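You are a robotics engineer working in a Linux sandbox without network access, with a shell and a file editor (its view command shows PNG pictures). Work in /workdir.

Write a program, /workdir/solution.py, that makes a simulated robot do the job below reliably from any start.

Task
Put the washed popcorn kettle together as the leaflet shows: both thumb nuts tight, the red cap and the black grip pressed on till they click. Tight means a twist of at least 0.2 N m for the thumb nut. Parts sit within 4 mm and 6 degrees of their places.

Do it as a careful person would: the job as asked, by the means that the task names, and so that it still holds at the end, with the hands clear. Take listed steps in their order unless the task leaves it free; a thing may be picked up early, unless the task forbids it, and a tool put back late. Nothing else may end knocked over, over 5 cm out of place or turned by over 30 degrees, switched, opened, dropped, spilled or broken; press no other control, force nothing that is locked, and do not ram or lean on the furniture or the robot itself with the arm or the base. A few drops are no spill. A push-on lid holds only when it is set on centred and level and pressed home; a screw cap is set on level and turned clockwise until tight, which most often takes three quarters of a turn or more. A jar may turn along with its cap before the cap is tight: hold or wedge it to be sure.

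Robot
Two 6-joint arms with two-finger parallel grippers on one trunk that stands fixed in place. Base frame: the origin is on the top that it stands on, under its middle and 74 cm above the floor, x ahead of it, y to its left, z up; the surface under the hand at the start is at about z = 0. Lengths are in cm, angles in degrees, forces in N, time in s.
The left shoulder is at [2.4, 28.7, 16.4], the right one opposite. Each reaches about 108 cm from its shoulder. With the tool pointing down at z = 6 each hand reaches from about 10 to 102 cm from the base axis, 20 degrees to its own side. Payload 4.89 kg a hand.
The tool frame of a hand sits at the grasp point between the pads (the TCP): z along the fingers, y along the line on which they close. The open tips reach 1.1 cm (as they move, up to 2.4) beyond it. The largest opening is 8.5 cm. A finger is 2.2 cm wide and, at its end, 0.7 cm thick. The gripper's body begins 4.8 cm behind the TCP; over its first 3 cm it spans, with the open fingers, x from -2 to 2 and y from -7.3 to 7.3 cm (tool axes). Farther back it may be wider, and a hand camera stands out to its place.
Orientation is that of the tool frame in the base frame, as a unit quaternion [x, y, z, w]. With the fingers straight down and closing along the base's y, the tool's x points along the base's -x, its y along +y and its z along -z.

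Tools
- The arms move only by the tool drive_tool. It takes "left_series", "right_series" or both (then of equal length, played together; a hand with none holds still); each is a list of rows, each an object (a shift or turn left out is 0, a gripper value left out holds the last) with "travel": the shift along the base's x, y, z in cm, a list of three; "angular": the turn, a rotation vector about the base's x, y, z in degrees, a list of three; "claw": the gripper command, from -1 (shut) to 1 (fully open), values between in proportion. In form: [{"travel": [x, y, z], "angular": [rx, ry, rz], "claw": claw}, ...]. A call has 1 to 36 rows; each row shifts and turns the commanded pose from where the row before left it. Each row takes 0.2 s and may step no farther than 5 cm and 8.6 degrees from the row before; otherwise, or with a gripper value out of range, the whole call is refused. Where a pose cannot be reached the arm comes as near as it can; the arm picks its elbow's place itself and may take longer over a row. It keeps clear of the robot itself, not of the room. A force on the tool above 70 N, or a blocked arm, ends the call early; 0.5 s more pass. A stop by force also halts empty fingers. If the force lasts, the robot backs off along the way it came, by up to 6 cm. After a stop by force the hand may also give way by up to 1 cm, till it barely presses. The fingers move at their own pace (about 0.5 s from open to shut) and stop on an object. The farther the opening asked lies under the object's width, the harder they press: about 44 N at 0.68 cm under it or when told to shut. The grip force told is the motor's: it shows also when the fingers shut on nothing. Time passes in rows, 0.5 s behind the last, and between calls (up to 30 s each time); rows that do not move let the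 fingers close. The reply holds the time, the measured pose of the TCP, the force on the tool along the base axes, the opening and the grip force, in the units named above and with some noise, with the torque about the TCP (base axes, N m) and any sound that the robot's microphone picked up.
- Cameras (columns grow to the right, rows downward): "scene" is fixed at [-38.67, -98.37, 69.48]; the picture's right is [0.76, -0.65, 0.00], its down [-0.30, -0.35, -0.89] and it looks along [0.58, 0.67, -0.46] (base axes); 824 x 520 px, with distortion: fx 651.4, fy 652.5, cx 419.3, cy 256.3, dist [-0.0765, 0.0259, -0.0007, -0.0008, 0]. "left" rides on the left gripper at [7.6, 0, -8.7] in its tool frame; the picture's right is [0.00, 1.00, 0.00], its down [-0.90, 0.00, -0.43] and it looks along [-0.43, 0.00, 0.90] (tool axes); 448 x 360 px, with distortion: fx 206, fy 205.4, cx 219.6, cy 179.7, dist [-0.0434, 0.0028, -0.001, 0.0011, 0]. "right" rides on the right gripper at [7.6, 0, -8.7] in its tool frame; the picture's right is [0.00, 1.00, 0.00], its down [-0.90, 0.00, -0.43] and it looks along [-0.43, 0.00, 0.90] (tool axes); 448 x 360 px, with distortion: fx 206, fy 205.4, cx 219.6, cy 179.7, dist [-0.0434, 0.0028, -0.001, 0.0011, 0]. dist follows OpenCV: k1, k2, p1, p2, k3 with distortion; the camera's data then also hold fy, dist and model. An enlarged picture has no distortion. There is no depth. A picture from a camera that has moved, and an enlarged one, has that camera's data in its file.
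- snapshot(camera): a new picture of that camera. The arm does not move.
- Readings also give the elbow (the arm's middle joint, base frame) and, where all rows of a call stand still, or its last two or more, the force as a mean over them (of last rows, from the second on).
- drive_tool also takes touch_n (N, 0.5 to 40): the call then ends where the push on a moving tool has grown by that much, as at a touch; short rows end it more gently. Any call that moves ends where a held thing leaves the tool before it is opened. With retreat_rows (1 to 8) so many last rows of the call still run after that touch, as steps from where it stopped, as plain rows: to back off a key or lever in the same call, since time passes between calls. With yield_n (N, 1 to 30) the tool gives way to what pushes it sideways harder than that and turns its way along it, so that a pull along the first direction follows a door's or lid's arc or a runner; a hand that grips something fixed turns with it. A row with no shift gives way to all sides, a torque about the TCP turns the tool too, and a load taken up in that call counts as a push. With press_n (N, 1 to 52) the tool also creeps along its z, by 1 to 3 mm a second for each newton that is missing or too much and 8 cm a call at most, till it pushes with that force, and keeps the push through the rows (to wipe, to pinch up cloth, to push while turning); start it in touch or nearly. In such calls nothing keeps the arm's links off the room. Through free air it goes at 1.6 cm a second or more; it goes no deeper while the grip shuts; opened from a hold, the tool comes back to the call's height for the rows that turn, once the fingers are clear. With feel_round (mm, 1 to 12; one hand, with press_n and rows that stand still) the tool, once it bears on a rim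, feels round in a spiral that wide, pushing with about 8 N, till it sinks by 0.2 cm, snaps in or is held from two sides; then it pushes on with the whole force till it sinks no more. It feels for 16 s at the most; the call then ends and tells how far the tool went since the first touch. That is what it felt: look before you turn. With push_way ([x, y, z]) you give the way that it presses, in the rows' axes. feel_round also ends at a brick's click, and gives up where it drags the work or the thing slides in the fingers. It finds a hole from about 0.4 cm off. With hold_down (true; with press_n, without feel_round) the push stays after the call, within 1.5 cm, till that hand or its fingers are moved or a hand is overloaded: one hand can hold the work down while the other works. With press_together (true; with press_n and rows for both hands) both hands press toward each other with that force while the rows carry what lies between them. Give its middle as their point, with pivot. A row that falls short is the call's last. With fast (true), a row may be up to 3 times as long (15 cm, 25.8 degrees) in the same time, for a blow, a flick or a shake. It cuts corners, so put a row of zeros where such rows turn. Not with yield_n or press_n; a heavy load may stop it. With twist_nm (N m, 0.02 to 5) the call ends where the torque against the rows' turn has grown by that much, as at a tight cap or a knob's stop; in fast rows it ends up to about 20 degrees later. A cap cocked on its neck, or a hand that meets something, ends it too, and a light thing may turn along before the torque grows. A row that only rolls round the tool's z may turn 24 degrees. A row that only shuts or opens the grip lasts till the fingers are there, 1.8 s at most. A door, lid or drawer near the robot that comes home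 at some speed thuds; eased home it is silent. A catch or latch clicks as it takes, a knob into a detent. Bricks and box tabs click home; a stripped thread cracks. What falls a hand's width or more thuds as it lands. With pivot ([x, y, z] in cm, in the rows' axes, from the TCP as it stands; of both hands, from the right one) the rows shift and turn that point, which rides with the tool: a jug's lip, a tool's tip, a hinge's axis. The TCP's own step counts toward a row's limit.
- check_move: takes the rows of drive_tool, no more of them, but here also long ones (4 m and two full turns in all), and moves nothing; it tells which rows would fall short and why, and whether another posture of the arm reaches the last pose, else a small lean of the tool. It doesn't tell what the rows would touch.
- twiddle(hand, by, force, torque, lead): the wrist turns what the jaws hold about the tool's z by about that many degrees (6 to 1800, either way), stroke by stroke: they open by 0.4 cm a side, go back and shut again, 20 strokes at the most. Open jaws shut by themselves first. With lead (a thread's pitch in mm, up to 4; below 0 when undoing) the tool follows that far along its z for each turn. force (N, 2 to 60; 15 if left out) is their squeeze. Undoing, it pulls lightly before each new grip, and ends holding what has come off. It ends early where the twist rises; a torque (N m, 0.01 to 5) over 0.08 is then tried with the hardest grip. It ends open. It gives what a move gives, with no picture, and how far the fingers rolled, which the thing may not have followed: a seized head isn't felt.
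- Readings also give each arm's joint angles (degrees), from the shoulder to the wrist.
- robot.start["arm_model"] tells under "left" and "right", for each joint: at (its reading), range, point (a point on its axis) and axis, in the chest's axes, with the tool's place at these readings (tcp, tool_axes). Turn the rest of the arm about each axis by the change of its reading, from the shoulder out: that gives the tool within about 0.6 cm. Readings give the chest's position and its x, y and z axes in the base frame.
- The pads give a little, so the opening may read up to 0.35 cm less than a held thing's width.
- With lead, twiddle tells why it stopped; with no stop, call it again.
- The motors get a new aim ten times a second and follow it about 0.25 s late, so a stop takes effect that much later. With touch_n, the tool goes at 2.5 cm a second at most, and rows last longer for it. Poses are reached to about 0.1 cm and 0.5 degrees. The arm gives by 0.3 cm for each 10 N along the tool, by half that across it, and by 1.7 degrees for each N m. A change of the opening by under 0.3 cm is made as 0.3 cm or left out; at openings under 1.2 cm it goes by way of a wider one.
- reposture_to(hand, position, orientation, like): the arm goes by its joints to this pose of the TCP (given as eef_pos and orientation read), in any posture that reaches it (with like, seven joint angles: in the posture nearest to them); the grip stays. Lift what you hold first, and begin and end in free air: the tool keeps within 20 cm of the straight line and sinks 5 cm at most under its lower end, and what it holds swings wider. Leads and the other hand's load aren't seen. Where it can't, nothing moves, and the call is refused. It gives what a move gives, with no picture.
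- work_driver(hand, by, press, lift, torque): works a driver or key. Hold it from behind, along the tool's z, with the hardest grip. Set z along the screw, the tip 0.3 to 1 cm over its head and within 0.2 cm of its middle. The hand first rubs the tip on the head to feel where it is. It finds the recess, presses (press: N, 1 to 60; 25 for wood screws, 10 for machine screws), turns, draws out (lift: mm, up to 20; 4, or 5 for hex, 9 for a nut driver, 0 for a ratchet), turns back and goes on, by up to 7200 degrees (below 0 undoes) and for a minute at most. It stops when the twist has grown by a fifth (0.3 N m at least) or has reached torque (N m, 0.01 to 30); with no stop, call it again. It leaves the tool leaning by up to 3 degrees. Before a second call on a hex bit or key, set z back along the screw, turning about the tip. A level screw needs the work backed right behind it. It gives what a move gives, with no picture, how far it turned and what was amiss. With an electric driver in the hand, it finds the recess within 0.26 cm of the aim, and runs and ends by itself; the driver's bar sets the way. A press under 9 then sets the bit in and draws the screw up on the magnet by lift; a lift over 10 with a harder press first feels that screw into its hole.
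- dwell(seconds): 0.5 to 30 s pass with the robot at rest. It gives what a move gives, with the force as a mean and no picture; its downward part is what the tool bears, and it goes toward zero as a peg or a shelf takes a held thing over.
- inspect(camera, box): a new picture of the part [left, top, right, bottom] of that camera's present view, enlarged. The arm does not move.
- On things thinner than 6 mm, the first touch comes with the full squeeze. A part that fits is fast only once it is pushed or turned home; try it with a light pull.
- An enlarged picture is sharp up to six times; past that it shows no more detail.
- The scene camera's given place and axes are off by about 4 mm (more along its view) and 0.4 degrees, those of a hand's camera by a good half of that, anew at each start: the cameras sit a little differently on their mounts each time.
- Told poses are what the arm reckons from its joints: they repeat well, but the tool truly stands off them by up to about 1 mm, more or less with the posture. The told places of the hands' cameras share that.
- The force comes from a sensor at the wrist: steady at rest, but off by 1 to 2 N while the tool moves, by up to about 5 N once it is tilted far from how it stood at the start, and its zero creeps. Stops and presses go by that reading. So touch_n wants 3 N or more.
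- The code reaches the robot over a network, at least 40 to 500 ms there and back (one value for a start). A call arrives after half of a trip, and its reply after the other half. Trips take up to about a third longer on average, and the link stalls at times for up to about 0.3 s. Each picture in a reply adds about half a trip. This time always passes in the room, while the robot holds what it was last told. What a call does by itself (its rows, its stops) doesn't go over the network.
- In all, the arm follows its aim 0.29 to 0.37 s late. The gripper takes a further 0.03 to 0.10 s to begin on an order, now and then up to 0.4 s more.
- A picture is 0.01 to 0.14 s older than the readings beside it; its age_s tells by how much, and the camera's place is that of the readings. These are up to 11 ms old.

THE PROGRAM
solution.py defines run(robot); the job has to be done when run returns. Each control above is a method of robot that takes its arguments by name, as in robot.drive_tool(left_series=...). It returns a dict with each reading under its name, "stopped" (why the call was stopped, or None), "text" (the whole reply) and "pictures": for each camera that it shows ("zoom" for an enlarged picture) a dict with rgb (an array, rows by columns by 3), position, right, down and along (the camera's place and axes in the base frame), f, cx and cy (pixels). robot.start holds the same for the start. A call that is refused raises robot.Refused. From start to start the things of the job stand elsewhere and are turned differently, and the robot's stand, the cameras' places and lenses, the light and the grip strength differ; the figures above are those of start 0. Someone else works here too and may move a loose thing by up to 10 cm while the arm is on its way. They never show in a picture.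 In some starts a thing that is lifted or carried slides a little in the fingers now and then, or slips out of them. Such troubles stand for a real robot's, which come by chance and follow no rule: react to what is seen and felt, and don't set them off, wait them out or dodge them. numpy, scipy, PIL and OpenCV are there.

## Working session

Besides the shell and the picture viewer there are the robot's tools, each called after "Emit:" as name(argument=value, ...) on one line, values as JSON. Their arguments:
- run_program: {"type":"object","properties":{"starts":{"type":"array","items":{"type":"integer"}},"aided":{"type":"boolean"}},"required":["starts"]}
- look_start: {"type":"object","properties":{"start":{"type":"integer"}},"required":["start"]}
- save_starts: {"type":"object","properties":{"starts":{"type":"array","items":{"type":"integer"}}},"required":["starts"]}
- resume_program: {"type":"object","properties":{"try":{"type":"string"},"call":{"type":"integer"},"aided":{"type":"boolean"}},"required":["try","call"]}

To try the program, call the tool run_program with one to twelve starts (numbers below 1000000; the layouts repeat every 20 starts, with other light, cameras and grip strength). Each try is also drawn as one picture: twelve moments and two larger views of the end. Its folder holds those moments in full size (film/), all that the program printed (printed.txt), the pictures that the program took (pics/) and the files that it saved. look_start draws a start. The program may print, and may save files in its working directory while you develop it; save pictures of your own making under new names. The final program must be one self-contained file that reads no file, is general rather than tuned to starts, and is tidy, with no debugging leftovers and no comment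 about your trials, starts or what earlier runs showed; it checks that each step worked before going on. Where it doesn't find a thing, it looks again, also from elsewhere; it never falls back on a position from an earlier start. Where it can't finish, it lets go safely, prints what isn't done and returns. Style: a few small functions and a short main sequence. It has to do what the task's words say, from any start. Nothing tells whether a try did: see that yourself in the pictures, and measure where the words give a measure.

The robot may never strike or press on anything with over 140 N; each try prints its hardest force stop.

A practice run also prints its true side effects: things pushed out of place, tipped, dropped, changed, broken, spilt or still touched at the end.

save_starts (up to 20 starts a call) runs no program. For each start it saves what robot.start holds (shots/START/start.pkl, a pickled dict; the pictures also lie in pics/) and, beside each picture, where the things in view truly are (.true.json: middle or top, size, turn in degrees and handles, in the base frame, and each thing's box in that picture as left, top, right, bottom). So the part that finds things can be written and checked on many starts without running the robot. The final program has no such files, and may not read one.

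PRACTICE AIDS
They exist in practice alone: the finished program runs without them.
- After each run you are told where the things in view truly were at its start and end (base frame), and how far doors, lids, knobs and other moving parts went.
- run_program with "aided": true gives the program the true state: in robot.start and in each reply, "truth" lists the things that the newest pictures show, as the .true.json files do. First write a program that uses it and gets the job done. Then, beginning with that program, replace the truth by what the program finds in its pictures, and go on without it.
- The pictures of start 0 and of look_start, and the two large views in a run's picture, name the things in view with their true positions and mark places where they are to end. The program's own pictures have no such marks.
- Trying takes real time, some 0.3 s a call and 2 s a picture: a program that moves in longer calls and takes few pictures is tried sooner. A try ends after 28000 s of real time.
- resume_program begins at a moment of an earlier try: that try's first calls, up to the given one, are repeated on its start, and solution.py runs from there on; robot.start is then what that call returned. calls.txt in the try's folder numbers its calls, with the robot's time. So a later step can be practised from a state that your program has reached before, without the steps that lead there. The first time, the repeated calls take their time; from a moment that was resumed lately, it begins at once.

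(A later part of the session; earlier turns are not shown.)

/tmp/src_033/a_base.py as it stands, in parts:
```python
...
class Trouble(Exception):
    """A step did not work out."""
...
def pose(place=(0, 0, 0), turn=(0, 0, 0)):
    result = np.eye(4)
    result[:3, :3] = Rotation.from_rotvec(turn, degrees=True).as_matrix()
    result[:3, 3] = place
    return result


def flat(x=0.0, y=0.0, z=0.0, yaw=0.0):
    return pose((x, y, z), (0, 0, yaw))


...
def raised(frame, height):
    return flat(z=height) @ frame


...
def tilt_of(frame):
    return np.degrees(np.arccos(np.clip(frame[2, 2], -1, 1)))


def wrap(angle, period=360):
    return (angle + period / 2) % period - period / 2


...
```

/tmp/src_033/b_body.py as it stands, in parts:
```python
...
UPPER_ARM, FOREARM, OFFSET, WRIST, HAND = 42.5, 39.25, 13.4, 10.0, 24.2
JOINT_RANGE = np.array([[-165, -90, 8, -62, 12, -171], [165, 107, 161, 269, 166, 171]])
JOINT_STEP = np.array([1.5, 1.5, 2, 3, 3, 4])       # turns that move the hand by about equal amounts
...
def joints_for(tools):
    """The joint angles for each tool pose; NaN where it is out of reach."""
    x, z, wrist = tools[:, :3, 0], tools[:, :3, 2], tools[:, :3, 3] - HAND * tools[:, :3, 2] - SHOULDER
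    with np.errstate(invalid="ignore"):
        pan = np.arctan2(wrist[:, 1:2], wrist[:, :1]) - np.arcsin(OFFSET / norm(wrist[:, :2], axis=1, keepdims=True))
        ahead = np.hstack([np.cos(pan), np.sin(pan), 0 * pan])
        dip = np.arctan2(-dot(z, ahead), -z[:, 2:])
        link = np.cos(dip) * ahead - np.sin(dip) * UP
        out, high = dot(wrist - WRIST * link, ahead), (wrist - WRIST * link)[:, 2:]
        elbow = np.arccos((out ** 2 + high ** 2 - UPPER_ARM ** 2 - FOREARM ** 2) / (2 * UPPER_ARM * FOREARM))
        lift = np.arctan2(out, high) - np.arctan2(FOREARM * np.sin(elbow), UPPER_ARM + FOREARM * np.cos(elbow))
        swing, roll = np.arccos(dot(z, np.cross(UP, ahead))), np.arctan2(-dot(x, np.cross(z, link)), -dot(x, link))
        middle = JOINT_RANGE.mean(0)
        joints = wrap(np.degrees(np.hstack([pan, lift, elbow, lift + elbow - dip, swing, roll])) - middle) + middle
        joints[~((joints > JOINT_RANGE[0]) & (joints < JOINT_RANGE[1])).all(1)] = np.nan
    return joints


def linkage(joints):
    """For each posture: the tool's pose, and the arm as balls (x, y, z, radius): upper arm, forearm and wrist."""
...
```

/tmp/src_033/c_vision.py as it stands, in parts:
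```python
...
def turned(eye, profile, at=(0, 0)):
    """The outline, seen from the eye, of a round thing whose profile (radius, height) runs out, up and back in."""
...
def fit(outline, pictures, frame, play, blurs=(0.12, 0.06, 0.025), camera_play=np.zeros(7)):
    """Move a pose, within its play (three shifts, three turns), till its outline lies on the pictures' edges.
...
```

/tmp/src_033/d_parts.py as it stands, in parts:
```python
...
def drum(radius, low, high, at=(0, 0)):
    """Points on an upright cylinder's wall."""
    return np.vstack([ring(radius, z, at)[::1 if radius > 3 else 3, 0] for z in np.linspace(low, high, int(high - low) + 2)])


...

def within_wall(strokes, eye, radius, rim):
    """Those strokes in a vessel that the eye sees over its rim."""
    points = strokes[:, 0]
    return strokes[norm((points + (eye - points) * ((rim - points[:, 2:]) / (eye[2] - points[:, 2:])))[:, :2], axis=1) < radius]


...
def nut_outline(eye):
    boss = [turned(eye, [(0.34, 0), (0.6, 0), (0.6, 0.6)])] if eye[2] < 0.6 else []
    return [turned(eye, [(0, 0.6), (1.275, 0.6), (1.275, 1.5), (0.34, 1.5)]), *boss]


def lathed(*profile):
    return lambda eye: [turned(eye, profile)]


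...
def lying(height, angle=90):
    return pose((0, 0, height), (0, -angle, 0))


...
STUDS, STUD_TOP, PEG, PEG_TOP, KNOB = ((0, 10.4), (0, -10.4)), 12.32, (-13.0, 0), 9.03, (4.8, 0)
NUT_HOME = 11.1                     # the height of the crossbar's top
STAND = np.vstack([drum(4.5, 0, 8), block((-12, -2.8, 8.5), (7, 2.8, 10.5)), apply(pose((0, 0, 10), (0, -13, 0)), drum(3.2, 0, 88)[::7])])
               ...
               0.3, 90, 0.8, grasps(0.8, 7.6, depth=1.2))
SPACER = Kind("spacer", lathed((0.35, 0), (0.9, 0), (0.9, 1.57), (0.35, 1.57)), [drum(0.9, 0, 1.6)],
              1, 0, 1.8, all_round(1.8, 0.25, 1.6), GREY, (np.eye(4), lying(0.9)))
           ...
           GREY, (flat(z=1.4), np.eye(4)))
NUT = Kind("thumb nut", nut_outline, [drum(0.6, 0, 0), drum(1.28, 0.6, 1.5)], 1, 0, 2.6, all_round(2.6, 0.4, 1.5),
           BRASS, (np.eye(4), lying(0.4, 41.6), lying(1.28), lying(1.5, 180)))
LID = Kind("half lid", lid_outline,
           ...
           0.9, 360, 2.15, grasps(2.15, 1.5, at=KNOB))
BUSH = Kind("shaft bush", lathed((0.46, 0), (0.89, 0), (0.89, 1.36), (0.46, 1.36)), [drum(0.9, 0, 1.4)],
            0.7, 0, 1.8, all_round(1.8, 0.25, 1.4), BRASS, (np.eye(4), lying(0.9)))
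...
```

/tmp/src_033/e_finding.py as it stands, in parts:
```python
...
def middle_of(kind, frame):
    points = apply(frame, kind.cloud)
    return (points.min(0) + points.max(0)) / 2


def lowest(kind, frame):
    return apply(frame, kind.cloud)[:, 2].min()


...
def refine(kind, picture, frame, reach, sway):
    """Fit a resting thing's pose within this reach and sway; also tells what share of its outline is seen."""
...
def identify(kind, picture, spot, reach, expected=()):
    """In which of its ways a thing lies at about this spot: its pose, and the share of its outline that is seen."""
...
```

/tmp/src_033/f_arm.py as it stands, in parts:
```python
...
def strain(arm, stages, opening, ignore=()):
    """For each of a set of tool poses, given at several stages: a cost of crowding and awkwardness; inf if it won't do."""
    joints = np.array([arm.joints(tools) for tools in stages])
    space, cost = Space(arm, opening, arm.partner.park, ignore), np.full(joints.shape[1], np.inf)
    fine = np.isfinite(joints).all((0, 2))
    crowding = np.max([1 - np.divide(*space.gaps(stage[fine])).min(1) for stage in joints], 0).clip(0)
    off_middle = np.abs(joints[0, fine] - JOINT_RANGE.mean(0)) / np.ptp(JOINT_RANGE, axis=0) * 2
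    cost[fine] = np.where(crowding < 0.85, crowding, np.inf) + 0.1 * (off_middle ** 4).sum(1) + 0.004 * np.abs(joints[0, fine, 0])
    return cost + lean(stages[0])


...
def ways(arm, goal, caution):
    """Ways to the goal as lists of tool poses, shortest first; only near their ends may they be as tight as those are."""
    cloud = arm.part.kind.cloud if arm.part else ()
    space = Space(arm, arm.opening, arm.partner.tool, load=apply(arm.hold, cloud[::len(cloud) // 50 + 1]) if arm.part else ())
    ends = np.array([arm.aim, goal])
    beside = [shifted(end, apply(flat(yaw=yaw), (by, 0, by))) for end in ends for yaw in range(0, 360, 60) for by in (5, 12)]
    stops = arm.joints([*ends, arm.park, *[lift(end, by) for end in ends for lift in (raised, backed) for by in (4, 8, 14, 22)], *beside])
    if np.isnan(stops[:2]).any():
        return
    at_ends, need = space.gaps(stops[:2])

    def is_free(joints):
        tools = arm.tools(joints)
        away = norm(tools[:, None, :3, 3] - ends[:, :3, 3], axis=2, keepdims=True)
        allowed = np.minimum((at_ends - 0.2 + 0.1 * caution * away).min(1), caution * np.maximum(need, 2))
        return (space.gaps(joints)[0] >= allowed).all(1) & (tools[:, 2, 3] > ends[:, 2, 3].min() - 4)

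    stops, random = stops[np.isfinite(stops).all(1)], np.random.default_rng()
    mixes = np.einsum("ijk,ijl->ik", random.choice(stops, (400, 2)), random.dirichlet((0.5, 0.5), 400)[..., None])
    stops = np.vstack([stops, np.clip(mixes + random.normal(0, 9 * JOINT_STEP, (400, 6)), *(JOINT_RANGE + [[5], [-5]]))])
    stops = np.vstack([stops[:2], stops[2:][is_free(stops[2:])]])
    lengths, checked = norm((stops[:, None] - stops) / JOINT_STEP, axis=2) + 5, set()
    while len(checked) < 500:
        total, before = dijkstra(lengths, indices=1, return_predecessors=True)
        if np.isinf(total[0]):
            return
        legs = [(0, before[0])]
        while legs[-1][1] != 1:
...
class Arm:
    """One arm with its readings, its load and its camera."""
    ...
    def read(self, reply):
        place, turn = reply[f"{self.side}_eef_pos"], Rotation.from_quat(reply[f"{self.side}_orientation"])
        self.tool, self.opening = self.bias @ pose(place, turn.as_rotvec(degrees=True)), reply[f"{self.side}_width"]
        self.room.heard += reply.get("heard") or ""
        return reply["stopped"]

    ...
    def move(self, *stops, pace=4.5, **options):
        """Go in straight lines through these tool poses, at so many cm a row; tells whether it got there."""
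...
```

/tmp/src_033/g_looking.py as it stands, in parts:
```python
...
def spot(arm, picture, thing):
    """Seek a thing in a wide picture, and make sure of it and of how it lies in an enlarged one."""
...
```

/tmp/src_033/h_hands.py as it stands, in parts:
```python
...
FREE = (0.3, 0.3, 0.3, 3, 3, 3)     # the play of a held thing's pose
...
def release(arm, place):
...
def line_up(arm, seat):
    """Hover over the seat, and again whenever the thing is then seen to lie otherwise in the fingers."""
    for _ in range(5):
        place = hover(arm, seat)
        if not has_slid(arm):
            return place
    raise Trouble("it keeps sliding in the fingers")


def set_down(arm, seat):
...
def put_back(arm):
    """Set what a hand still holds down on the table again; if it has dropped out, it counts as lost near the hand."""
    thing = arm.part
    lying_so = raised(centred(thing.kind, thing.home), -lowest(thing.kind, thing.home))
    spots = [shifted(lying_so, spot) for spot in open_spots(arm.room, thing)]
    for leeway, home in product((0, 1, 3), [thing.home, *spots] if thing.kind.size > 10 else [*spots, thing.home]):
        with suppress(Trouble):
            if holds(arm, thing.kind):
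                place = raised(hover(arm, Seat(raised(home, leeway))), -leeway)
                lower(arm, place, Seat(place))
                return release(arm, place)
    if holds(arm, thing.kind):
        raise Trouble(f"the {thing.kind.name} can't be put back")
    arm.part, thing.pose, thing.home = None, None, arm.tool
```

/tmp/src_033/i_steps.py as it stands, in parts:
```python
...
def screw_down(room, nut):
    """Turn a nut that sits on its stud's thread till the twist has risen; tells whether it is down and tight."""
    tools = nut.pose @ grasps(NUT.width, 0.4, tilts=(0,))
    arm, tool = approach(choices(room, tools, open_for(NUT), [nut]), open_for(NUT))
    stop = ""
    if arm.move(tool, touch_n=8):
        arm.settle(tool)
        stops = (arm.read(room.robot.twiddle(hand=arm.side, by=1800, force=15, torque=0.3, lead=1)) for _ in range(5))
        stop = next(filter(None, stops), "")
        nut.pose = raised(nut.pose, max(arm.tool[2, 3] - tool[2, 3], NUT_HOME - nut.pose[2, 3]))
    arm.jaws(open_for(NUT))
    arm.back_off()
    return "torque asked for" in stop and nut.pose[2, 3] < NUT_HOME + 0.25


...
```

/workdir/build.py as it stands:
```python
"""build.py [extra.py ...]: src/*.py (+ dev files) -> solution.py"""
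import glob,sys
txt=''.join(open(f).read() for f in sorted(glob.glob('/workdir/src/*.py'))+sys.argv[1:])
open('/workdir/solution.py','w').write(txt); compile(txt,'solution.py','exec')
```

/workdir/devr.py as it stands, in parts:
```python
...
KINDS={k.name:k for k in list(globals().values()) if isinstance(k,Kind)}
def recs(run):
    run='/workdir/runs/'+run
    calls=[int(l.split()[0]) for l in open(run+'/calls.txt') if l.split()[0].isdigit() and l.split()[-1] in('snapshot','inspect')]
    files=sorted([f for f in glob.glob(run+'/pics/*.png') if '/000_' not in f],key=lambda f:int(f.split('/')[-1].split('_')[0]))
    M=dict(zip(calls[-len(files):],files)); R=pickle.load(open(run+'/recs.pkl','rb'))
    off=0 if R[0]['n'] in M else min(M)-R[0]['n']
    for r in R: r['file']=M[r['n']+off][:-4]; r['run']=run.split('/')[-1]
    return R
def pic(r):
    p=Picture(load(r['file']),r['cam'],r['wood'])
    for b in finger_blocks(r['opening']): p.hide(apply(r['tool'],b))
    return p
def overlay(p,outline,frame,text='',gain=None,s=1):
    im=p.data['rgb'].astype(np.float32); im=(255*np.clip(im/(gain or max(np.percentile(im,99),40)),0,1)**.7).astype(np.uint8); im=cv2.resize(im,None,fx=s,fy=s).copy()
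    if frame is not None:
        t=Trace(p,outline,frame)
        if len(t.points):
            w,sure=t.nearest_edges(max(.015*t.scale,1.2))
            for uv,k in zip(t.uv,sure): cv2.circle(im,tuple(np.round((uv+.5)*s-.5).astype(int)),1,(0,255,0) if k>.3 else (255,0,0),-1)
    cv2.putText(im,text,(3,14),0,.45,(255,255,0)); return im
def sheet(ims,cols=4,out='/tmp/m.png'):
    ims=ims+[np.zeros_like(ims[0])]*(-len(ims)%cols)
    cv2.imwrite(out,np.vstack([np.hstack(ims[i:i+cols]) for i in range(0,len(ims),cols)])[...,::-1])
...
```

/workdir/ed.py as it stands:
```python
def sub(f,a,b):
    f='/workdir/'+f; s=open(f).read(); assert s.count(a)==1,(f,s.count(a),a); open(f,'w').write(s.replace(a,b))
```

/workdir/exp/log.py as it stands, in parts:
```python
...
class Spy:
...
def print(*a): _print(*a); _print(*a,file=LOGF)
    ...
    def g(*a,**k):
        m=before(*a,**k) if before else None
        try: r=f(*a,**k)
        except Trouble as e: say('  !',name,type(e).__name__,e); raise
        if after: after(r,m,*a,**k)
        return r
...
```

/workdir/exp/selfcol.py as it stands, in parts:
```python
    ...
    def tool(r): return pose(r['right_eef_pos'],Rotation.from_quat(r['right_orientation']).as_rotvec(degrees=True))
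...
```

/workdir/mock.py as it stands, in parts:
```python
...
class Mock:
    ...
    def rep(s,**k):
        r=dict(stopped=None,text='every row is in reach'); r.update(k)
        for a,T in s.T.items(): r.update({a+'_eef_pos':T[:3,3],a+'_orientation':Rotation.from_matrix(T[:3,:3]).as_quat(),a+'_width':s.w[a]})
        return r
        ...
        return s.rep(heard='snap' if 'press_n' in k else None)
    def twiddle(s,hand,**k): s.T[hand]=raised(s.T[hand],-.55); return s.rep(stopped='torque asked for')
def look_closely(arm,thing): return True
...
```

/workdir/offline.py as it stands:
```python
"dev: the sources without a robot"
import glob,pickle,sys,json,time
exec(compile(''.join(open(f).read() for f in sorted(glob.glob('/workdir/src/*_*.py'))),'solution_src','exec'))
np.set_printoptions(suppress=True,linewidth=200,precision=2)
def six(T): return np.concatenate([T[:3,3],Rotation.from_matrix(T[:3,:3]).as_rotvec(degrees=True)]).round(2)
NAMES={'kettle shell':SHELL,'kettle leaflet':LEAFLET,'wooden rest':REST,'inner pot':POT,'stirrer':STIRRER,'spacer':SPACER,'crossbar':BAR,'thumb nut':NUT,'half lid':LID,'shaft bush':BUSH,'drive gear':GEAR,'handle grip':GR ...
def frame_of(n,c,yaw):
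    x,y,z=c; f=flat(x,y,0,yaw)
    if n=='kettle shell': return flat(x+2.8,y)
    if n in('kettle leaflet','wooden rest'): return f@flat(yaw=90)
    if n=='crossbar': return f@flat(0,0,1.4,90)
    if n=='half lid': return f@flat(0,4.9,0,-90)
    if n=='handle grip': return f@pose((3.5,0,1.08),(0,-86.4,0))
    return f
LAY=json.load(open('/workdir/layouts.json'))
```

```bash
cd /workdir && cat devr.py; ls runs/033_start141/pics | wc -l; cat > /tmp/f3.py <<'E'
exec(open('/workdir/devr.py').read())
R=recs('033_start141'); ims=[]
for n in (366,372,375,484,487,578,583,586):
    r=[r for r in R if r['n']==n][0]; p=pic(r); f=r['start']; out=[(inv(r['tool'])@f)[:3,3].round(2)]
    for i in range(6):
        f,found=fit(NUT.outline,[p],f,FREE)
        if i in (0,1,5): out.append((inv(r['tool'])@f)[:3,3].round(2))
    print(n,*out,'%.2f'%found)
    if n in (366,372,583): ims+=[overlay(p,NUT,r['start']),overlay(p,NUT,f)]
sheet(ims)
E
python3 /tmp/f3.py
```

```text
"dev: recorded fits of a run"
exec(open('/workdir/devs.py').read())
KINDS={k.name:k for k in list(globals().values()) if isinstance(k,Kind)}
def recs(run):
    run='/workdir/runs/'+run
    calls=[int(l.split()[0]) for l in open(run+'/calls.txt') if l.split()[0].isdigit() and l.split()[-1] in('snapshot','inspect')]
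    files=sorted([f for f in glob.glob(run+'/pics/*.png') if '/000_' not in f],key=lambda f:int(f.split('/')[-1].split('_')[0]))
    M=dict(zip(calls[-len(files):],files)); R=pickle.load(open(run+'/recs.pkl','rb'))
    off=0 if R[0]['n'] in M else min(M)-R[0]['n']
    for r in R: r['file']=M[r['n']+off][:-4]; r['run']=run.split('/')[-1]
    return R
def pic(r):
    p=Picture(load(r['file']),r['cam'],r['wood'])
    for b in finger_blocks(r['opening']): p.hide(apply(r['tool'],b))
    return p
def overlay(p,outline,frame,text='',gain=None,s=1):
    im=p.data['rgb'].astype(np.float32); im=(255*np.clip(im/(gain or max(np.percentile(im,99),40)),0,1)**.7).astype(np.uint8); im=cv2.resize(im,None,fx=s,fy=s).copy()
    if frame is not None:
        t=Trace(p,outline,frame)
        if len(t.points):
            w,sure=t.nearest_edges(max(.015*t.scale,1.2))
            for uv,k in zip(t.uv,sure): cv2.circle(im,tuple(np.round((uv+.5)*s-.5).astype(int)),1,(0,255,0) if k>.3 else (255,0,0),-1)
    cv2.putText(im,text,(3,14),0,.45,(255,255,0)); return im
def sheet(ims,cols=4,out='/tmp/m.png'):
    ims=ims+[np.zeros_like(ims[0])]*(-len(ims)%cols)
    cv2.imwrite(out,np.vstack([np.hstack(ims[i:i+cols]) for i in range(0,len(ims),cols)])[...,::-1])
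def show(rs,cols=4): sheet([overlay(pic(r),KINDS[r['kind']].outline,r['frame'],'%s %d %s %.2f'%(r['run'],r['n'],r['tag'],r['found'])) for r in rs],cols)
306
366 [ 0.92 -0.03  2.79] [ 1.08 -0.05  2.56] [ 1.26 -0.03  2.32] [ 1.46 -0.03  2.04] 0.89Traceback (most recent call last):
  File "/tmp/f3.py", line 9, in <module>
    if n in (366,372,583): ims+=[overlay(p,NUT,r['start']),overlay(p,NUT,f)]
                                 ~~~~~~~^^^^^^^^^^^^^^^^^^
  File "<string>", line 19, in overlay
  File "solution_src", line 296, in __init__
TypeError: 'Kind' object is not callable
```

```bash
cd /workdir && sed -i 's/overlay(p,NUT,/overlay(p,NUT.outline,/g; s/sheet(ims)/sheet(ims,2)/' /tmp/f3.py && python3 /tmp/f3.py
```

```text
366 [ 0.92 -0.03  2.79] [ 1.08 -0.05  2.56] [ 1.26 -0.03  2.32] [ 1.46 -0.03  2.04] 0.89
372 [ 1.07 -0.05  2.58] [1.27 0.04 2.3 ] [1.36 0.05 2.17] [1.44 0.05 2.06] 0.99
375 [1.27 0.04 2.3 ] [1.34 0.05 2.19] [1.37 0.05 2.14] [1.41 0.05 2.09] 1.00
484 [1.27 0.04 2.3 ] [ 1.38 -0.02  2.02] [ 1.47 -0.01  1.92] [ 1.52 -0.02  1.87] 0.97
487 [ 1.38 -0.02  2.02] [1.42 0.04 1.92] [1.46 0.05 1.88] [1.48 0.1  1.86] 0.97
578 [0.94 0.06 2.7 ] [ 1.11 -0.05  2.45] [ 1.25 -0.06  2.26] [1.51 0.01 1.9 ] 0.70
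583 [ 1.05 -0.1   2.52] [ 1.27 -0.01  2.2 ] [ 1.4  -0.01  2.02] [ 1.52 -0.04  1.86] 0.96
586 [ 1.27 -0.01  2.2 ] [1.42 0.01 2.  ] [1.47 0.01 1.92] [1.52 0.   1.87] 0.98
```

View /tmp/m.png

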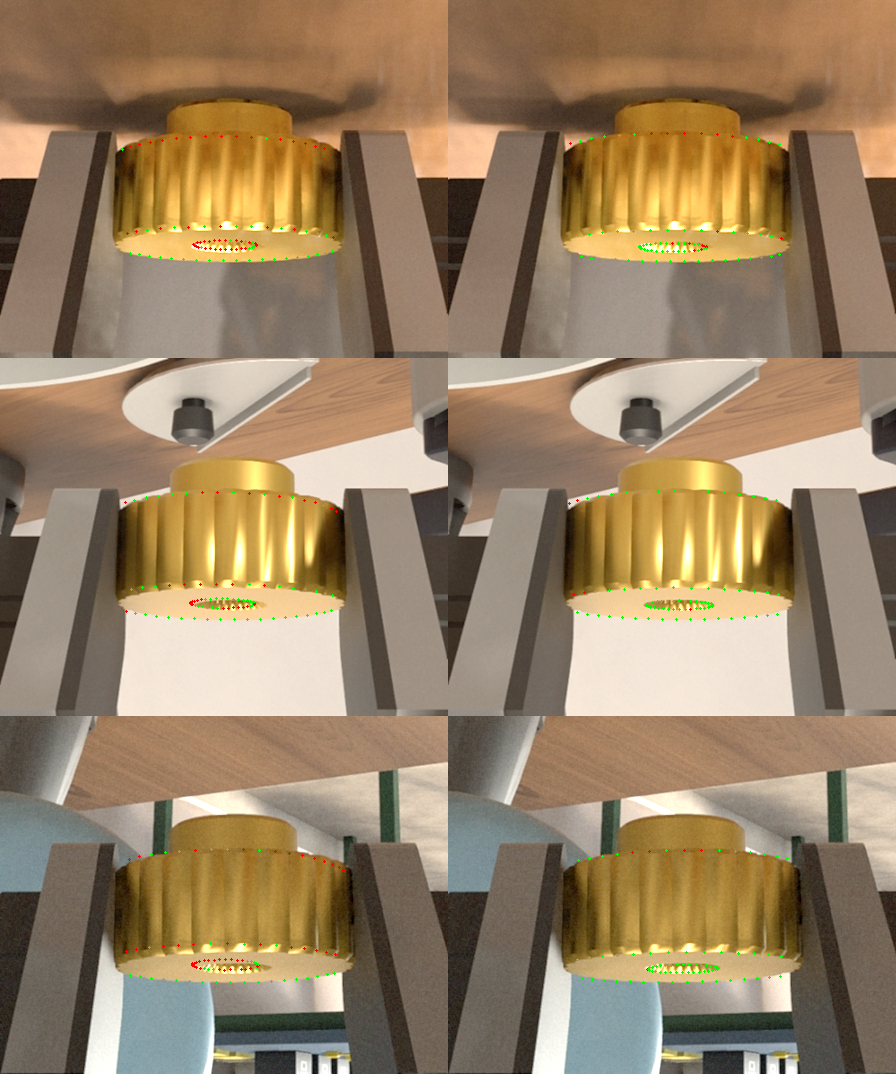

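```bash
cd /workdir && cat > /tmp/f4.py <<'E'
exec(open('/workdir/devr.py').read())
from collections import defaultdict
D=defaultdict(list)
for run in sorted(glob.glob('runs/033_*')):
    R=recs(run[5:])
    for i,r in enumerate(R):
        if r['tag']=='shut' and r['found']>.4:
            k=KINDS[r['kind']]; p=pic(r); f=r['frame']; m0=middle_of(k,f); s=m0-p.pose[:3,3]; s/=norm(s); d=[]
            for j in range(6):
                f,found=fit(k.outline,[p],f,FREE); d.append((middle_of(k,f)-m0)@s)
            D[k.name].append((np.degrees(np.arccos(-s@f[:3,2])),d[0],d[-1]))
for k,v in D.items(): print(k,' '.join('%d:%.2f/%.2f'%x for x in sorted(v)))
E
python3 /tmp/f4.py
```

```text
inner pot 39:0.04/0.05 39:-0.00/-0.00 39:-0.03/-0.03 39:-0.00/-0.00 39:0.03/0.03 39:0.02/0.02 39:0.03/0.03 39:0.01/0.01 40:0.03/0.04 40:0.01/0.01 40:0.05/0.05 40:-0.05/-0.06 40:0.02/0.02
stirrer 17:0.01/-0.00 17:0.02/0.02 18:-0.01/-0.01 18:-0.01/-0.01 18:-0.01/-0.02 18:0.04/0.04 18:0.05/0.05 18:0.15/0.17 19:0.06/0.06 19:0.32/0.36 21:0.27/0.30 23:0.06/0.72
spacer 4:0.04/0.05 6:0.01/0.02 18:0.09/0.10 19:0.08/0.11 19:0.05/0.06 19:0.08/0.09 19:0.14/0.17 19:0.07/0.09 19:0.09/0.10 19:0.10/0.13 19:0.09/0.11 19:0.13/0.17 20:0.08/0.09 20:0.09/0.13 20:0.10/0.14 20:0.15/0.19 32:0.19/0.22 33:0.16/0.19 33:0.14/0.16 33:0.19/0.22 33:0.19/0.22 34:0.19/0.23 34:0.15/0.17 47:0.32/0.37
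crossbar 11:0.07/0.08 17:0.04/0.05 33:0.05/0.06 34:0.00/-0.00 35:0.05/0.05 35:0.02/0.02 35:0.00/-0.00 35:-0.00/-0.01 35:0.03/0.02 35:0.05/0.05 36:0.01/0.01 36:0.02/0.01 36:0.02/0.02 37:0.02/0.02 55:0.03/0.03
thumb nut 5:0.08/0.37 8:-0.07/-0.08 18:-0.04/-0.05 19:-0.02/-0.02 19:-0.06/-0.07 19:0.00/0.01 20:-0.02/-0.01 21:0.01/0.04 21:-0.01/0.02 22:0.01/0.11 22:0.02/0.00 22:0.01/0.04 23:0.03/0.06 23:0.02/0.02 24:-0.00/0.00 33:0.02/0.03 33:0.02/0.03 33:-0.02/-0.02 34:-0.01/-0.01 35:0.02/0.02 37:0.02/-0.07 64:-0.21/-0.45 79:-0.28/-0.96 81:-0.23/-0.97
half lid 5:-0.01/-0.02 5:0.00/0.00 5:-0.04/-0.05 10:0.02/0.02 18:0.05/0.05 18:0.02/0.02 20:0.00/0.00 21:-0.00/-0.00 21:-0.01/-0.01 23:0.04/0.04 31:-0.04/-0.04 33:-0.01/-0.01 33:-0.05/-0.05 34:0.00/0.00 34:0.03/0.03 35:0.01/0.01 35:-0.03/-0.03 37:-0.02/-0.02 40:0.02/0.02 47:0.01/0.02 49:-0.03/-0.03 56:-0.14/-0.16
shaft bush 4:-0.03/-0.08 18:0.08/0.10 20:0.01/0.00 21:0.10/0.31 23:0.11/0.42 23:0.08/0.30 32:0.18/0.21 33:0.12/0.14 33:0.15/0.17 34:0.12/0.14 34:0.13/0.16 60:0.11/0.21
drive gear 20:-0.00/-0.00 21:-0.02/-0.02 21:0.02/0.02 21:0.01/0.01 22:0.03/0.03 22:0.03/0.04 37:0.00/0.00 49:-0.08/-0.08 49:-0.02/-0.02 50:-0.04/-0.04 51:-0.05/-0.05
black grip 59:-0.05/-0.05 72:-0.05/-0.06 74:0.03/0.03 88:0.04/0.04 104:0.02/0.03 104:-0.03/-0.03 104:-0.05/-0.06 105:0.02/0.02 105:-0.03/-0.03 105:-0.02/-0.02 107:-0.06/-0.08 119:0.06/0.07 120:0.04/0.05 121:0.01/0.01
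red cap 5:-0.01/-0.02 6:-0.04/-0.06 7:-0.05/-0.09 18:-0.02/-0.02 19:0.03/0.03 19:0.01/0.01 20:0.01/0.01 34:0.05/0.06 35:0.03/0.03 48:0.08/0.10
```

```bash
cd /workdir && cat > /tmp/f5.py <<'E'
exec(open('/workdir/devr.py').read())
S={}
for run in sorted(glob.glob('runs/033_*')):
    for r in recs(run[5:]):
        if r['tag']=='shut' and r['found']>.4 and r['kind'] in('thumb nut','spacer','shaft bush'):
            p=pic(r); s=r['frame'][:3,3]-p.pose[:3,3]; S.setdefault(r['kind'],[]).append((np.degrees(np.arccos(-s@r['frame'][:3,2]/norm(s))),p,r['start']))
def test(k,outline,idx):
    out=[]
    for a,p,f in [sorted(S[k.name],key=lambda t:t[0])[i] for i in idx]:
        f,f0=fit(outline,[p],f,(.2,.2,0,0,0,3)); m0=middle_of(k,f); s=m0-p.pose[:3,3]; s/=norm(s)
        for j in range(3): f,found=fit(outline,[p],f,(1,1,1,3,3,3))
        out.append('%d:%.2f(%.2f)'%(a,(middle_of(k,f)-m0)@s,f0))
    return ' '.join(out)
def nut(hole,low,top,rb,R=1.275):
    def outline(eye):
        foot=turned(eye,[(hole,0),(rb,0),(rb,low)])
        if eye[2]>low:
            P=foot[:,0]; foot=foot[norm((P+(eye-P)*((low-P[:,2:])/(eye[2]-P[:,2:])))[:,:2],axis=1)>1.4]
        return [turned(eye,[(0,low),(R,low),(R,top),(hole,top)]),foot]
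    return outline
I=[0,1,4,9,15,19,20,21,22,23]
print('old',test(NUT,NUT.outline,I))
for a in [(.34,.6,1.5,.7),(.37,.6,1.5,.7),(.34,.56,1.5,.7),(.36,.56,1.5,.7),(.36,.56,1.5,.68),(.36,.55,1.52,.7),(.36,.58,1.5,.7,1.29),(.36,.56,1.5,.72)]: print(a,test(NUT,nut(*a),I))
for h,lo in ((1.57,0),(1.57,.04),(1.54,.04)): print(h,lo,test(SPACER,lathed((.35,lo),(.9,lo),(.9,h),(.35,h)),[0,5,10,16,20,23]))
for h,lo in ((1.36,0),(1.36,.04)): print(h,lo,test(BUSH,lathed((.46,lo),(.89,lo),(.89,h),(.46,h)),[0,1,3,4,6,9,11]))
E
python3 /tmp/f5.py
```

```text
old 5:0.32(0.97) 7:0.02(0.90) 18:0.06(0.80) 18:0.09(0.95) 32:0.03(0.94) 33:-0.01(0.83) 34:0.02(0.88) 60:-0.49(0.71) 75:-1.02(0.73) 76:-1.01(0.52)
(0.34, 0.6, 1.5, 0.7) 5:0.32(0.97) 7:0.02(0.90) 18:0.06(0.80) 18:0.09(0.95) 32:0.03(0.94) 33:-0.01(0.83) 34:0.02(0.88) 60:0.22(0.72) 75:0.28(0.63) 76:0.27(0.58)
(0.37, 0.6, 1.5, 0.7) 5:0.36(0.93) 7:0.33(0.95) 18:-0.07(0.84) 18:-0.05(0.79) 32:-0.14(0.88) 33:-0.20(0.75) 34:-0.20(0.84) 60:0.17(0.71) 75:-1.14(0.65) 76:0.21(0.56)
(0.34, 0.56, 1.5, 0.7) 5:0.32(0.97) 7:0.02(0.90) 18:0.11(0.78) 18:0.13(0.93) 32:0.11(0.91) 33:0.04(0.82) 34:0.13(0.84) 60:0.14(0.78) 75:0.26(0.71) 76:0.11(0.58)
(0.36, 0.56, 1.5, 0.7) 5:0.40(0.96) 7:0.29(0.94) 18:-0.01(0.76) 18:0.06(0.89) 32:0.10(0.93) 33:-0.01(0.79) 34:0.02(0.82) 60:0.12(0.81) 75:0.27(0.73) 76:0.09(0.59)
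(0.36, 0.56, 1.5, 0.68) 5:0.40(0.96) 7:0.29(0.94) 18:-0.01(0.76) 18:0.06(0.89) 32:0.10(0.93) 33:-0.01(0.79) 34:0.02(0.82) 60:0.03(0.82) 75:0.16(0.78) 76:0.00(0.61)
(0.36, 0.55, 1.52, 0.7) 5:0.42(0.94) 7:0.16(0.94) 18:0.05(0.77) 18:0.12(0.85) 32:0.16(0.84) 33:0.09(0.73) 34:0.13(0.82) 60:0.20(0.76) 75:0.46(0.77) 76:0.18(0.70)
(0.36, 0.58, 1.5, 0.7, 1.29) 5:0.56(0.93) 7:0.33(0.93) 18:0.11(0.75) 18:0.19(0.89) 32:0.20(0.91) 33:0.05(0.82) 34:0.16(0.84) 60:0.18(0.75) 75:0.31(0.68) 76:0.18(0.58)
(0.36, 0.56, 1.5, 0.72) 5:0.40(0.96) 7:0.29(0.94) 18:-0.01(0.76) 18:0.06(0.89) 32:0.10(0.93) 33:-0.01(0.79) 34:0.02(0.82) 60:0.23(0.71) 75:0.40(0.68) 76:0.22(0.54)
1.57 0 4:0.05(1.00) 18:0.17(0.97) 19:0.17(0.99) 32:0.22(0.93) 33:0.22(0.87) 46:0.37(0.84)
1.57 0.04 4:0.05(1.00) 18:0.15(0.97) 19:0.15(0.99) 32:0.15(1.00) 33:0.14(0.90) 46:0.24(0.97)
1.54 0.04 4:0.02(1.00) 18:0.10(0.97) 19:0.10(1.00) 32:0.06(1.00) 33:0.05(0.86) 46:0.10(0.99)
1.36 0 3:0.02(0.95) 18:0.11(0.97) 19:0.33(0.96) 19:0.00(1.00) 32:0.21(0.96) 34:0.14(1.00) 59:0.20(0.72)
1.36 0.04 3:0.02(0.95) 18:0.08(0.97) 19:0.29(0.96) 19:-0.02(1.00) 32:0.13(1.00) 34:0.06(1.00) 59:0.01(0.97)
```

```bash
cd /workdir && python3 - <<'E'
from ed import sub
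sub('src/d_parts.py','''    boss = [turned(eye, [(0.34, 0), (0.6, 0), (0.6, 0.6)])] if eye[2] < 0.6 else []
    return [turned(eye, [(0, 0.6), (1.275, 0.6), (1.275, 1.5), (0.34, 1.5)]), *boss]
''','''    boss = turned(eye, [(0.35, 0), (0.68, 0), (0.68, 0.58)])
    shown = (eye[2] < 0.58) | (sight_radius(boss, eye, 0.58) > 1.4)
    return [turned(eye, [(0, 0.58), (1.275, 0.58), (1.275, 1.5), (0.35, 1.5)]), boss[shown]]
''')
sub('src/d_parts.py','''def within_wall(strokes, eye, radius, rim):
    """Those strokes in a vessel that the eye sees over its rim."""
    points = strokes[:, 0]
    return strokes[norm((points + (eye - points) * ((rim - points[:, 2:]) / (eye[2] - points[:, 2:])))[:, :2], axis=1) < radius]
''','''def sight_radius(strokes, eye, height):
    """How far from the axis the line of sight to each stroke passes this height."""
    points = strokes[:, 0]
    return norm((points + (eye - points) * ((height - points[:, 2:]) / (eye[2] - points[:, 2:])))[:, :2], axis=1)


def within_wall(strokes, eye, radius, rim):
    return strokes[sight_radius(strokes, eye, rim) < radius]
''')
sub('src/d_parts.py','lathed((0.35, 0), (0.9, 0), (0.9, 1.57), (0.35, 1.57))','lathed((0.35, 0.04), (0.9, 0.04), (0.9, 1.55), (0.35, 1.55))')
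sub('src/d_parts.py','lathed((0.46, 0), (0.89, 0), ','lathed((0.46, 0.04), (0.89, 0.04), ')
sub('src/d_parts.py','[drum(0.6, 0, 0), drum(1.28, 0.6, 1.5)]','[drum(0.68, 0, 0), drum(1.28, 0.58, 1.5)]')
sub('src/d_parts.py','lying(0.4, 41.6)','lying(0.47, 43)')
# joints
sub('src/b_body.py','[[-165, -90, 8, -62, 12, -171], [165, 107, 161, 269, 166, 171]]','[[-170, -95, 3, -66, 7, -175], [170, 112, 165, 273, 170, 175]]')
sub('src/b_body.py','''"""The joint angles for each tool pose; NaN where it is out of reach."""''','''"""The joint angles for each tool pose; NaN where the arm is too short."""''')
sub('src/b_body.py','''        middle = JOINT_RANGE.mean(0)
        joints = wrap(np.degrees(np.hstack([pan, lift, elbow, lift + elbow - dip, swing, roll])) - middle) + middle
        joints[~((joints > JOINT_RANGE[0]) & (joints < JOINT_RANGE[1])).all(1)] = np.nan
    return joints
''','''    middle = JOINT_RANGE.mean(0)
    return wrap(np.degrees(np.hstack([pan, lift, elbow, lift + elbow - dip, swing, roll])) - middle) + middle


def in_range(joints, margin):
    return ((joints > JOINT_RANGE[0] + margin) & (joints < JOINT_RANGE[1] - margin)).all(-1)
''')
sub('src/f_arm.py','fine = np.isfinite(joints).all((0, 2))','fine = in_range(joints, 5).all(0)')
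sub('src/f_arm.py','if np.isnan(stops[:2]).any():','if np.isnan(stops[0]).any() or not in_range(stops[1], 1):')
sub('src/f_arm.py','stops, random = stops[np.isfinite(stops).all(1)], np.random.default_rng()','stops, random = np.vstack([stops[:2], stops[2:][in_range(stops[2:], 4)]]), np.random.default_rng()')
sub('src/f_arm.py','[[5], [-5]]','[[10], [-10]]')
# nut
sub('src/i_steps.py','''        stops = (arm.read(room.robot.twiddle(hand=arm.side, by=1800, force=15, torque=0.3, lead=1)) for _ in range(5))
        stop = next(filter(None, stops), "")
        nut.pose = raised(nut.pose, max(arm.tool[2, 3] - tool[2, 3], NUT_HOME - nut.pose[2, 3]))
''','''        for _ in range(5):
            reply = room.robot.twiddle(hand=arm.side, by=1800, force=15, torque=0.3, lead=10 * PITCH)
            nut.pose = raised(nut.pose, max(-PITCH * reply["fingers rolled"] / 360, NUT_HOME - nut.pose[2, 3]))
            stop = arm.read(reply) or ""
            if stop:
                break
''')
sub('src/d_parts.py',"NUT_HOME = 11.1                     # the height of the crossbar's top","NUT_HOME, PITCH = 11.1, 0.1         # the height of the crossbar's top, and the studs' thread")
sub('src/h_hands.py','''        raise Trouble(f"the {thing.kind.name} can't be put back")
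''','''        arm.move(raised(arm.aim, -lowest(thing.kind, arm.tool @ arm.hold)), pace=0.5, touch_n=5)
        release(arm, arm.tool @ arm.hold)
''')
sub('src/h_hands.py','''    """Set what a hand still holds down on the table again; if it has dropped out, it counts as lost near the hand."""''','''    """Set what a hand still holds down on a free spot.

    Failing that it is set straight down; then, or if it has dropped out, it counts as lost near the hand.
    """''')
sub('mock.py',"s.rep(stopped='torque asked for')","s.rep(stopped='torque asked for',**{'fingers rolled':2150})")
E
(python3 mock.py 0 1 2 3 4 5 6 7 8 9 > /tmp/mA.txt 2>&1 & python3 mock.py 10 11 12 13 14 15 16 17 18 19 > /tmp/mB.txt 2>&1; wait); cat /tmp/mA.txt /tmp/mB.txt | grep -v "^The kettle" | sed 's/pot:.*lid:[a-z0-9/]*//'; cat /tmp/m[AB].txt | grep -c NOWAY
```

```text
0 cpu 20 robot 516  bush:r14/15 gear:l15/14 grip:l18/74 cap:r15/15
1 cpu 19 robot 536  bush:r14/14 gear:l15/14 grip:r18/74 cap:r30/29
2 cpu 35 robot 590  bush:r30/29 gear:r15/14 grip:r41/45 cap:r14/14
3 cpu 20 robot 606  bush:r30/29 gear:r15/14 grip:l26/60 cap:r15/14
4 cpu 19 robot 515  bush:r15/14 gear:l15/15 grip:l41/44 cap:r15/14
5 cpu 18 robot 544  bush:r15/15 gear:l0/0 grip:l33/119 grip:l18/74 cap:l15/14
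6 cpu 23 robot 556  bush:r30/30 gear:l15/15 grip:l41/45 cap:r14/14
7 cpu 24 robot 563  bush:l0/0 gear:l15/14 grip:l56/30 cap:r0/0
8 cpu 21 robot 569  bush:r0/0 gear:r15/14 grip:l26/60 cap:r0/0
9 cpu 22 robot 622  bush:r0/0 gear:l0/0 grip:l15/90 grip:r18/75 cap:r15/14
10 cpu 21 robot 542  bush:r0/0 gear:l14/14 grip:l26/60 cap:r45/44
11 cpu 23 robot 582  bush:r0/0 gear:l15/14 grip:l41/45 cap:r15/15
12 cpu 25 robot 589  bush:r0/0 gear:r15/14 grip:l18/75 cap:r29/29
13 cpu 21 robot 538  bush:r45/44 gear:l0/0 grip:l18/104 grip:l18/74 cap:r30/30
14 cpu 22 robot 549  bush:r15/14 gear:l14/15 grip:l18/75 cap:r15/14
15 cpu 18 robot 561  bush:r0/0 gear:l0/0 grip:l18/74 cap:l15/14
16 cpu 41 robot 583  bush:r14/14 gear:r14/14 grip:l41/45 cap:l15/14
17 cpu 19 robot 575  bush:l30/29 gear:l45/44 grip:l18/75 cap:r15/14
18 cpu 22 robot 589  bush:r15/14 gear:l45/44 grip:l18/74 cap:r45/44
19 cpu 19 robot 543  bush:r15/15 gear:r15/14 grip:l11/75 cap:r30/29
0
```

```bash
cd /workdir && cat > /tmp/f6.py <<'E'
exec(open('/workdir/devr.py').read())
from collections import defaultdict
G=defaultdict(list)
for run in sorted(glob.glob('runs/033_*')):
    for r in recs(run[5:]):
        if r['tag']=='refine' and r['kind'] in('thumb nut','spacer','shaft bush'): G[r['run'],r['n'],r['kind']].append(r)
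old,new=defaultdict(list),defaultdict(list)
for (run,n,kind),rs in G.items():
    k=KINDS[kind]; p=pic(rs[0]); r=rs[0]
    if len(rs)==1: f,found=refine(k,p,r['start'],r['reach'],45)
    else: f,found=identify(k,p,flat(*middle_of(k,r['start'])[:2]),r['reach'],[r['start']] if r['reach']<1 else [])
    best=max(x['found'] for x in rs)
    if best>.5: old[kind].append(best); new[kind].append(found)
    if (tilt_of(f)>5 and found>.5) or (best>.6 and found<best-.12): print(run,n,kind,'old %.2f new %.2f tilt %d'%(best,found,tilt_of(f)))
for k in old: print(k,len(old[k]),np.percentile(old[k],[0,10,50]),np.percentile(new[k],[0,10,50]))
E
python3 /tmp/f6.py
```

```text
033_start141 358 thumb nut old 0.90 new 0.75 tilt 0
033_start141 559 thumb nut old 0.73 new 0.76 tilt 89
033_start141 570 thumb nut old 0.83 new 0.73 tilt 89
thumb nut 120 [0.55 0.7  0.8 ] [0.66 0.72 0.81]
shaft bush 36 [0.62 0.71 0.95] [0.62 0.72 0.94]
spacer 74 [0.62 0.76 0.97] [0.63 0.78 0.98]
```

```bash
cd /workdir && cat > /tmp/f7.py <<'E'
exec(open('/workdir/mock.py').read().split("if __name")[0])
_t=Arm.travel
def tr(s,g,*a):
    t=s.room.robot.t; c=time.time(); _t(s,g,*a); d=s.room.robot.t-t
    if d>12 or time.time()-c>3: print(s.side,g[:3,3].round(),s.joints([g]).round(),round(d),round(time.time()-c))
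Arm.travel=tr
for n in (3,16):
    LAYOUT=LAY[str(n)]; LOG=[]; r=Mock(); run(r)
E
python3 /tmp/f7.py
```

```text
right [35.  3. 17.] [[ 43.   9. 107. 116.  90.  43.]] 15 0
right [ 16. -24.   9.] [[ 40. -15. 141.  99. 104. -25.]] 16 0
left [34. 50.  9.] [[-66. -23. 147. 107.  69.  50.]] 12 0
The kettle is put together.
right [35.  3. 17.] [[ 43.   9. 107. 116.  90.  43.]] 15 0
left [  5. -23.  10.] [[ 85.  29.  93. 123. 105.  85.]] 6 4
left [35. 14. 19.] [[ 15. -15. 127. 112.  75. -90.]] 7 9
The kettle is put together.
```

```bash
cd /workdir && rm -rf /tmp/src_034 && cp -r src /tmp/src_034 && python3 build.py exp/log.py
```

```text
(no output)
```

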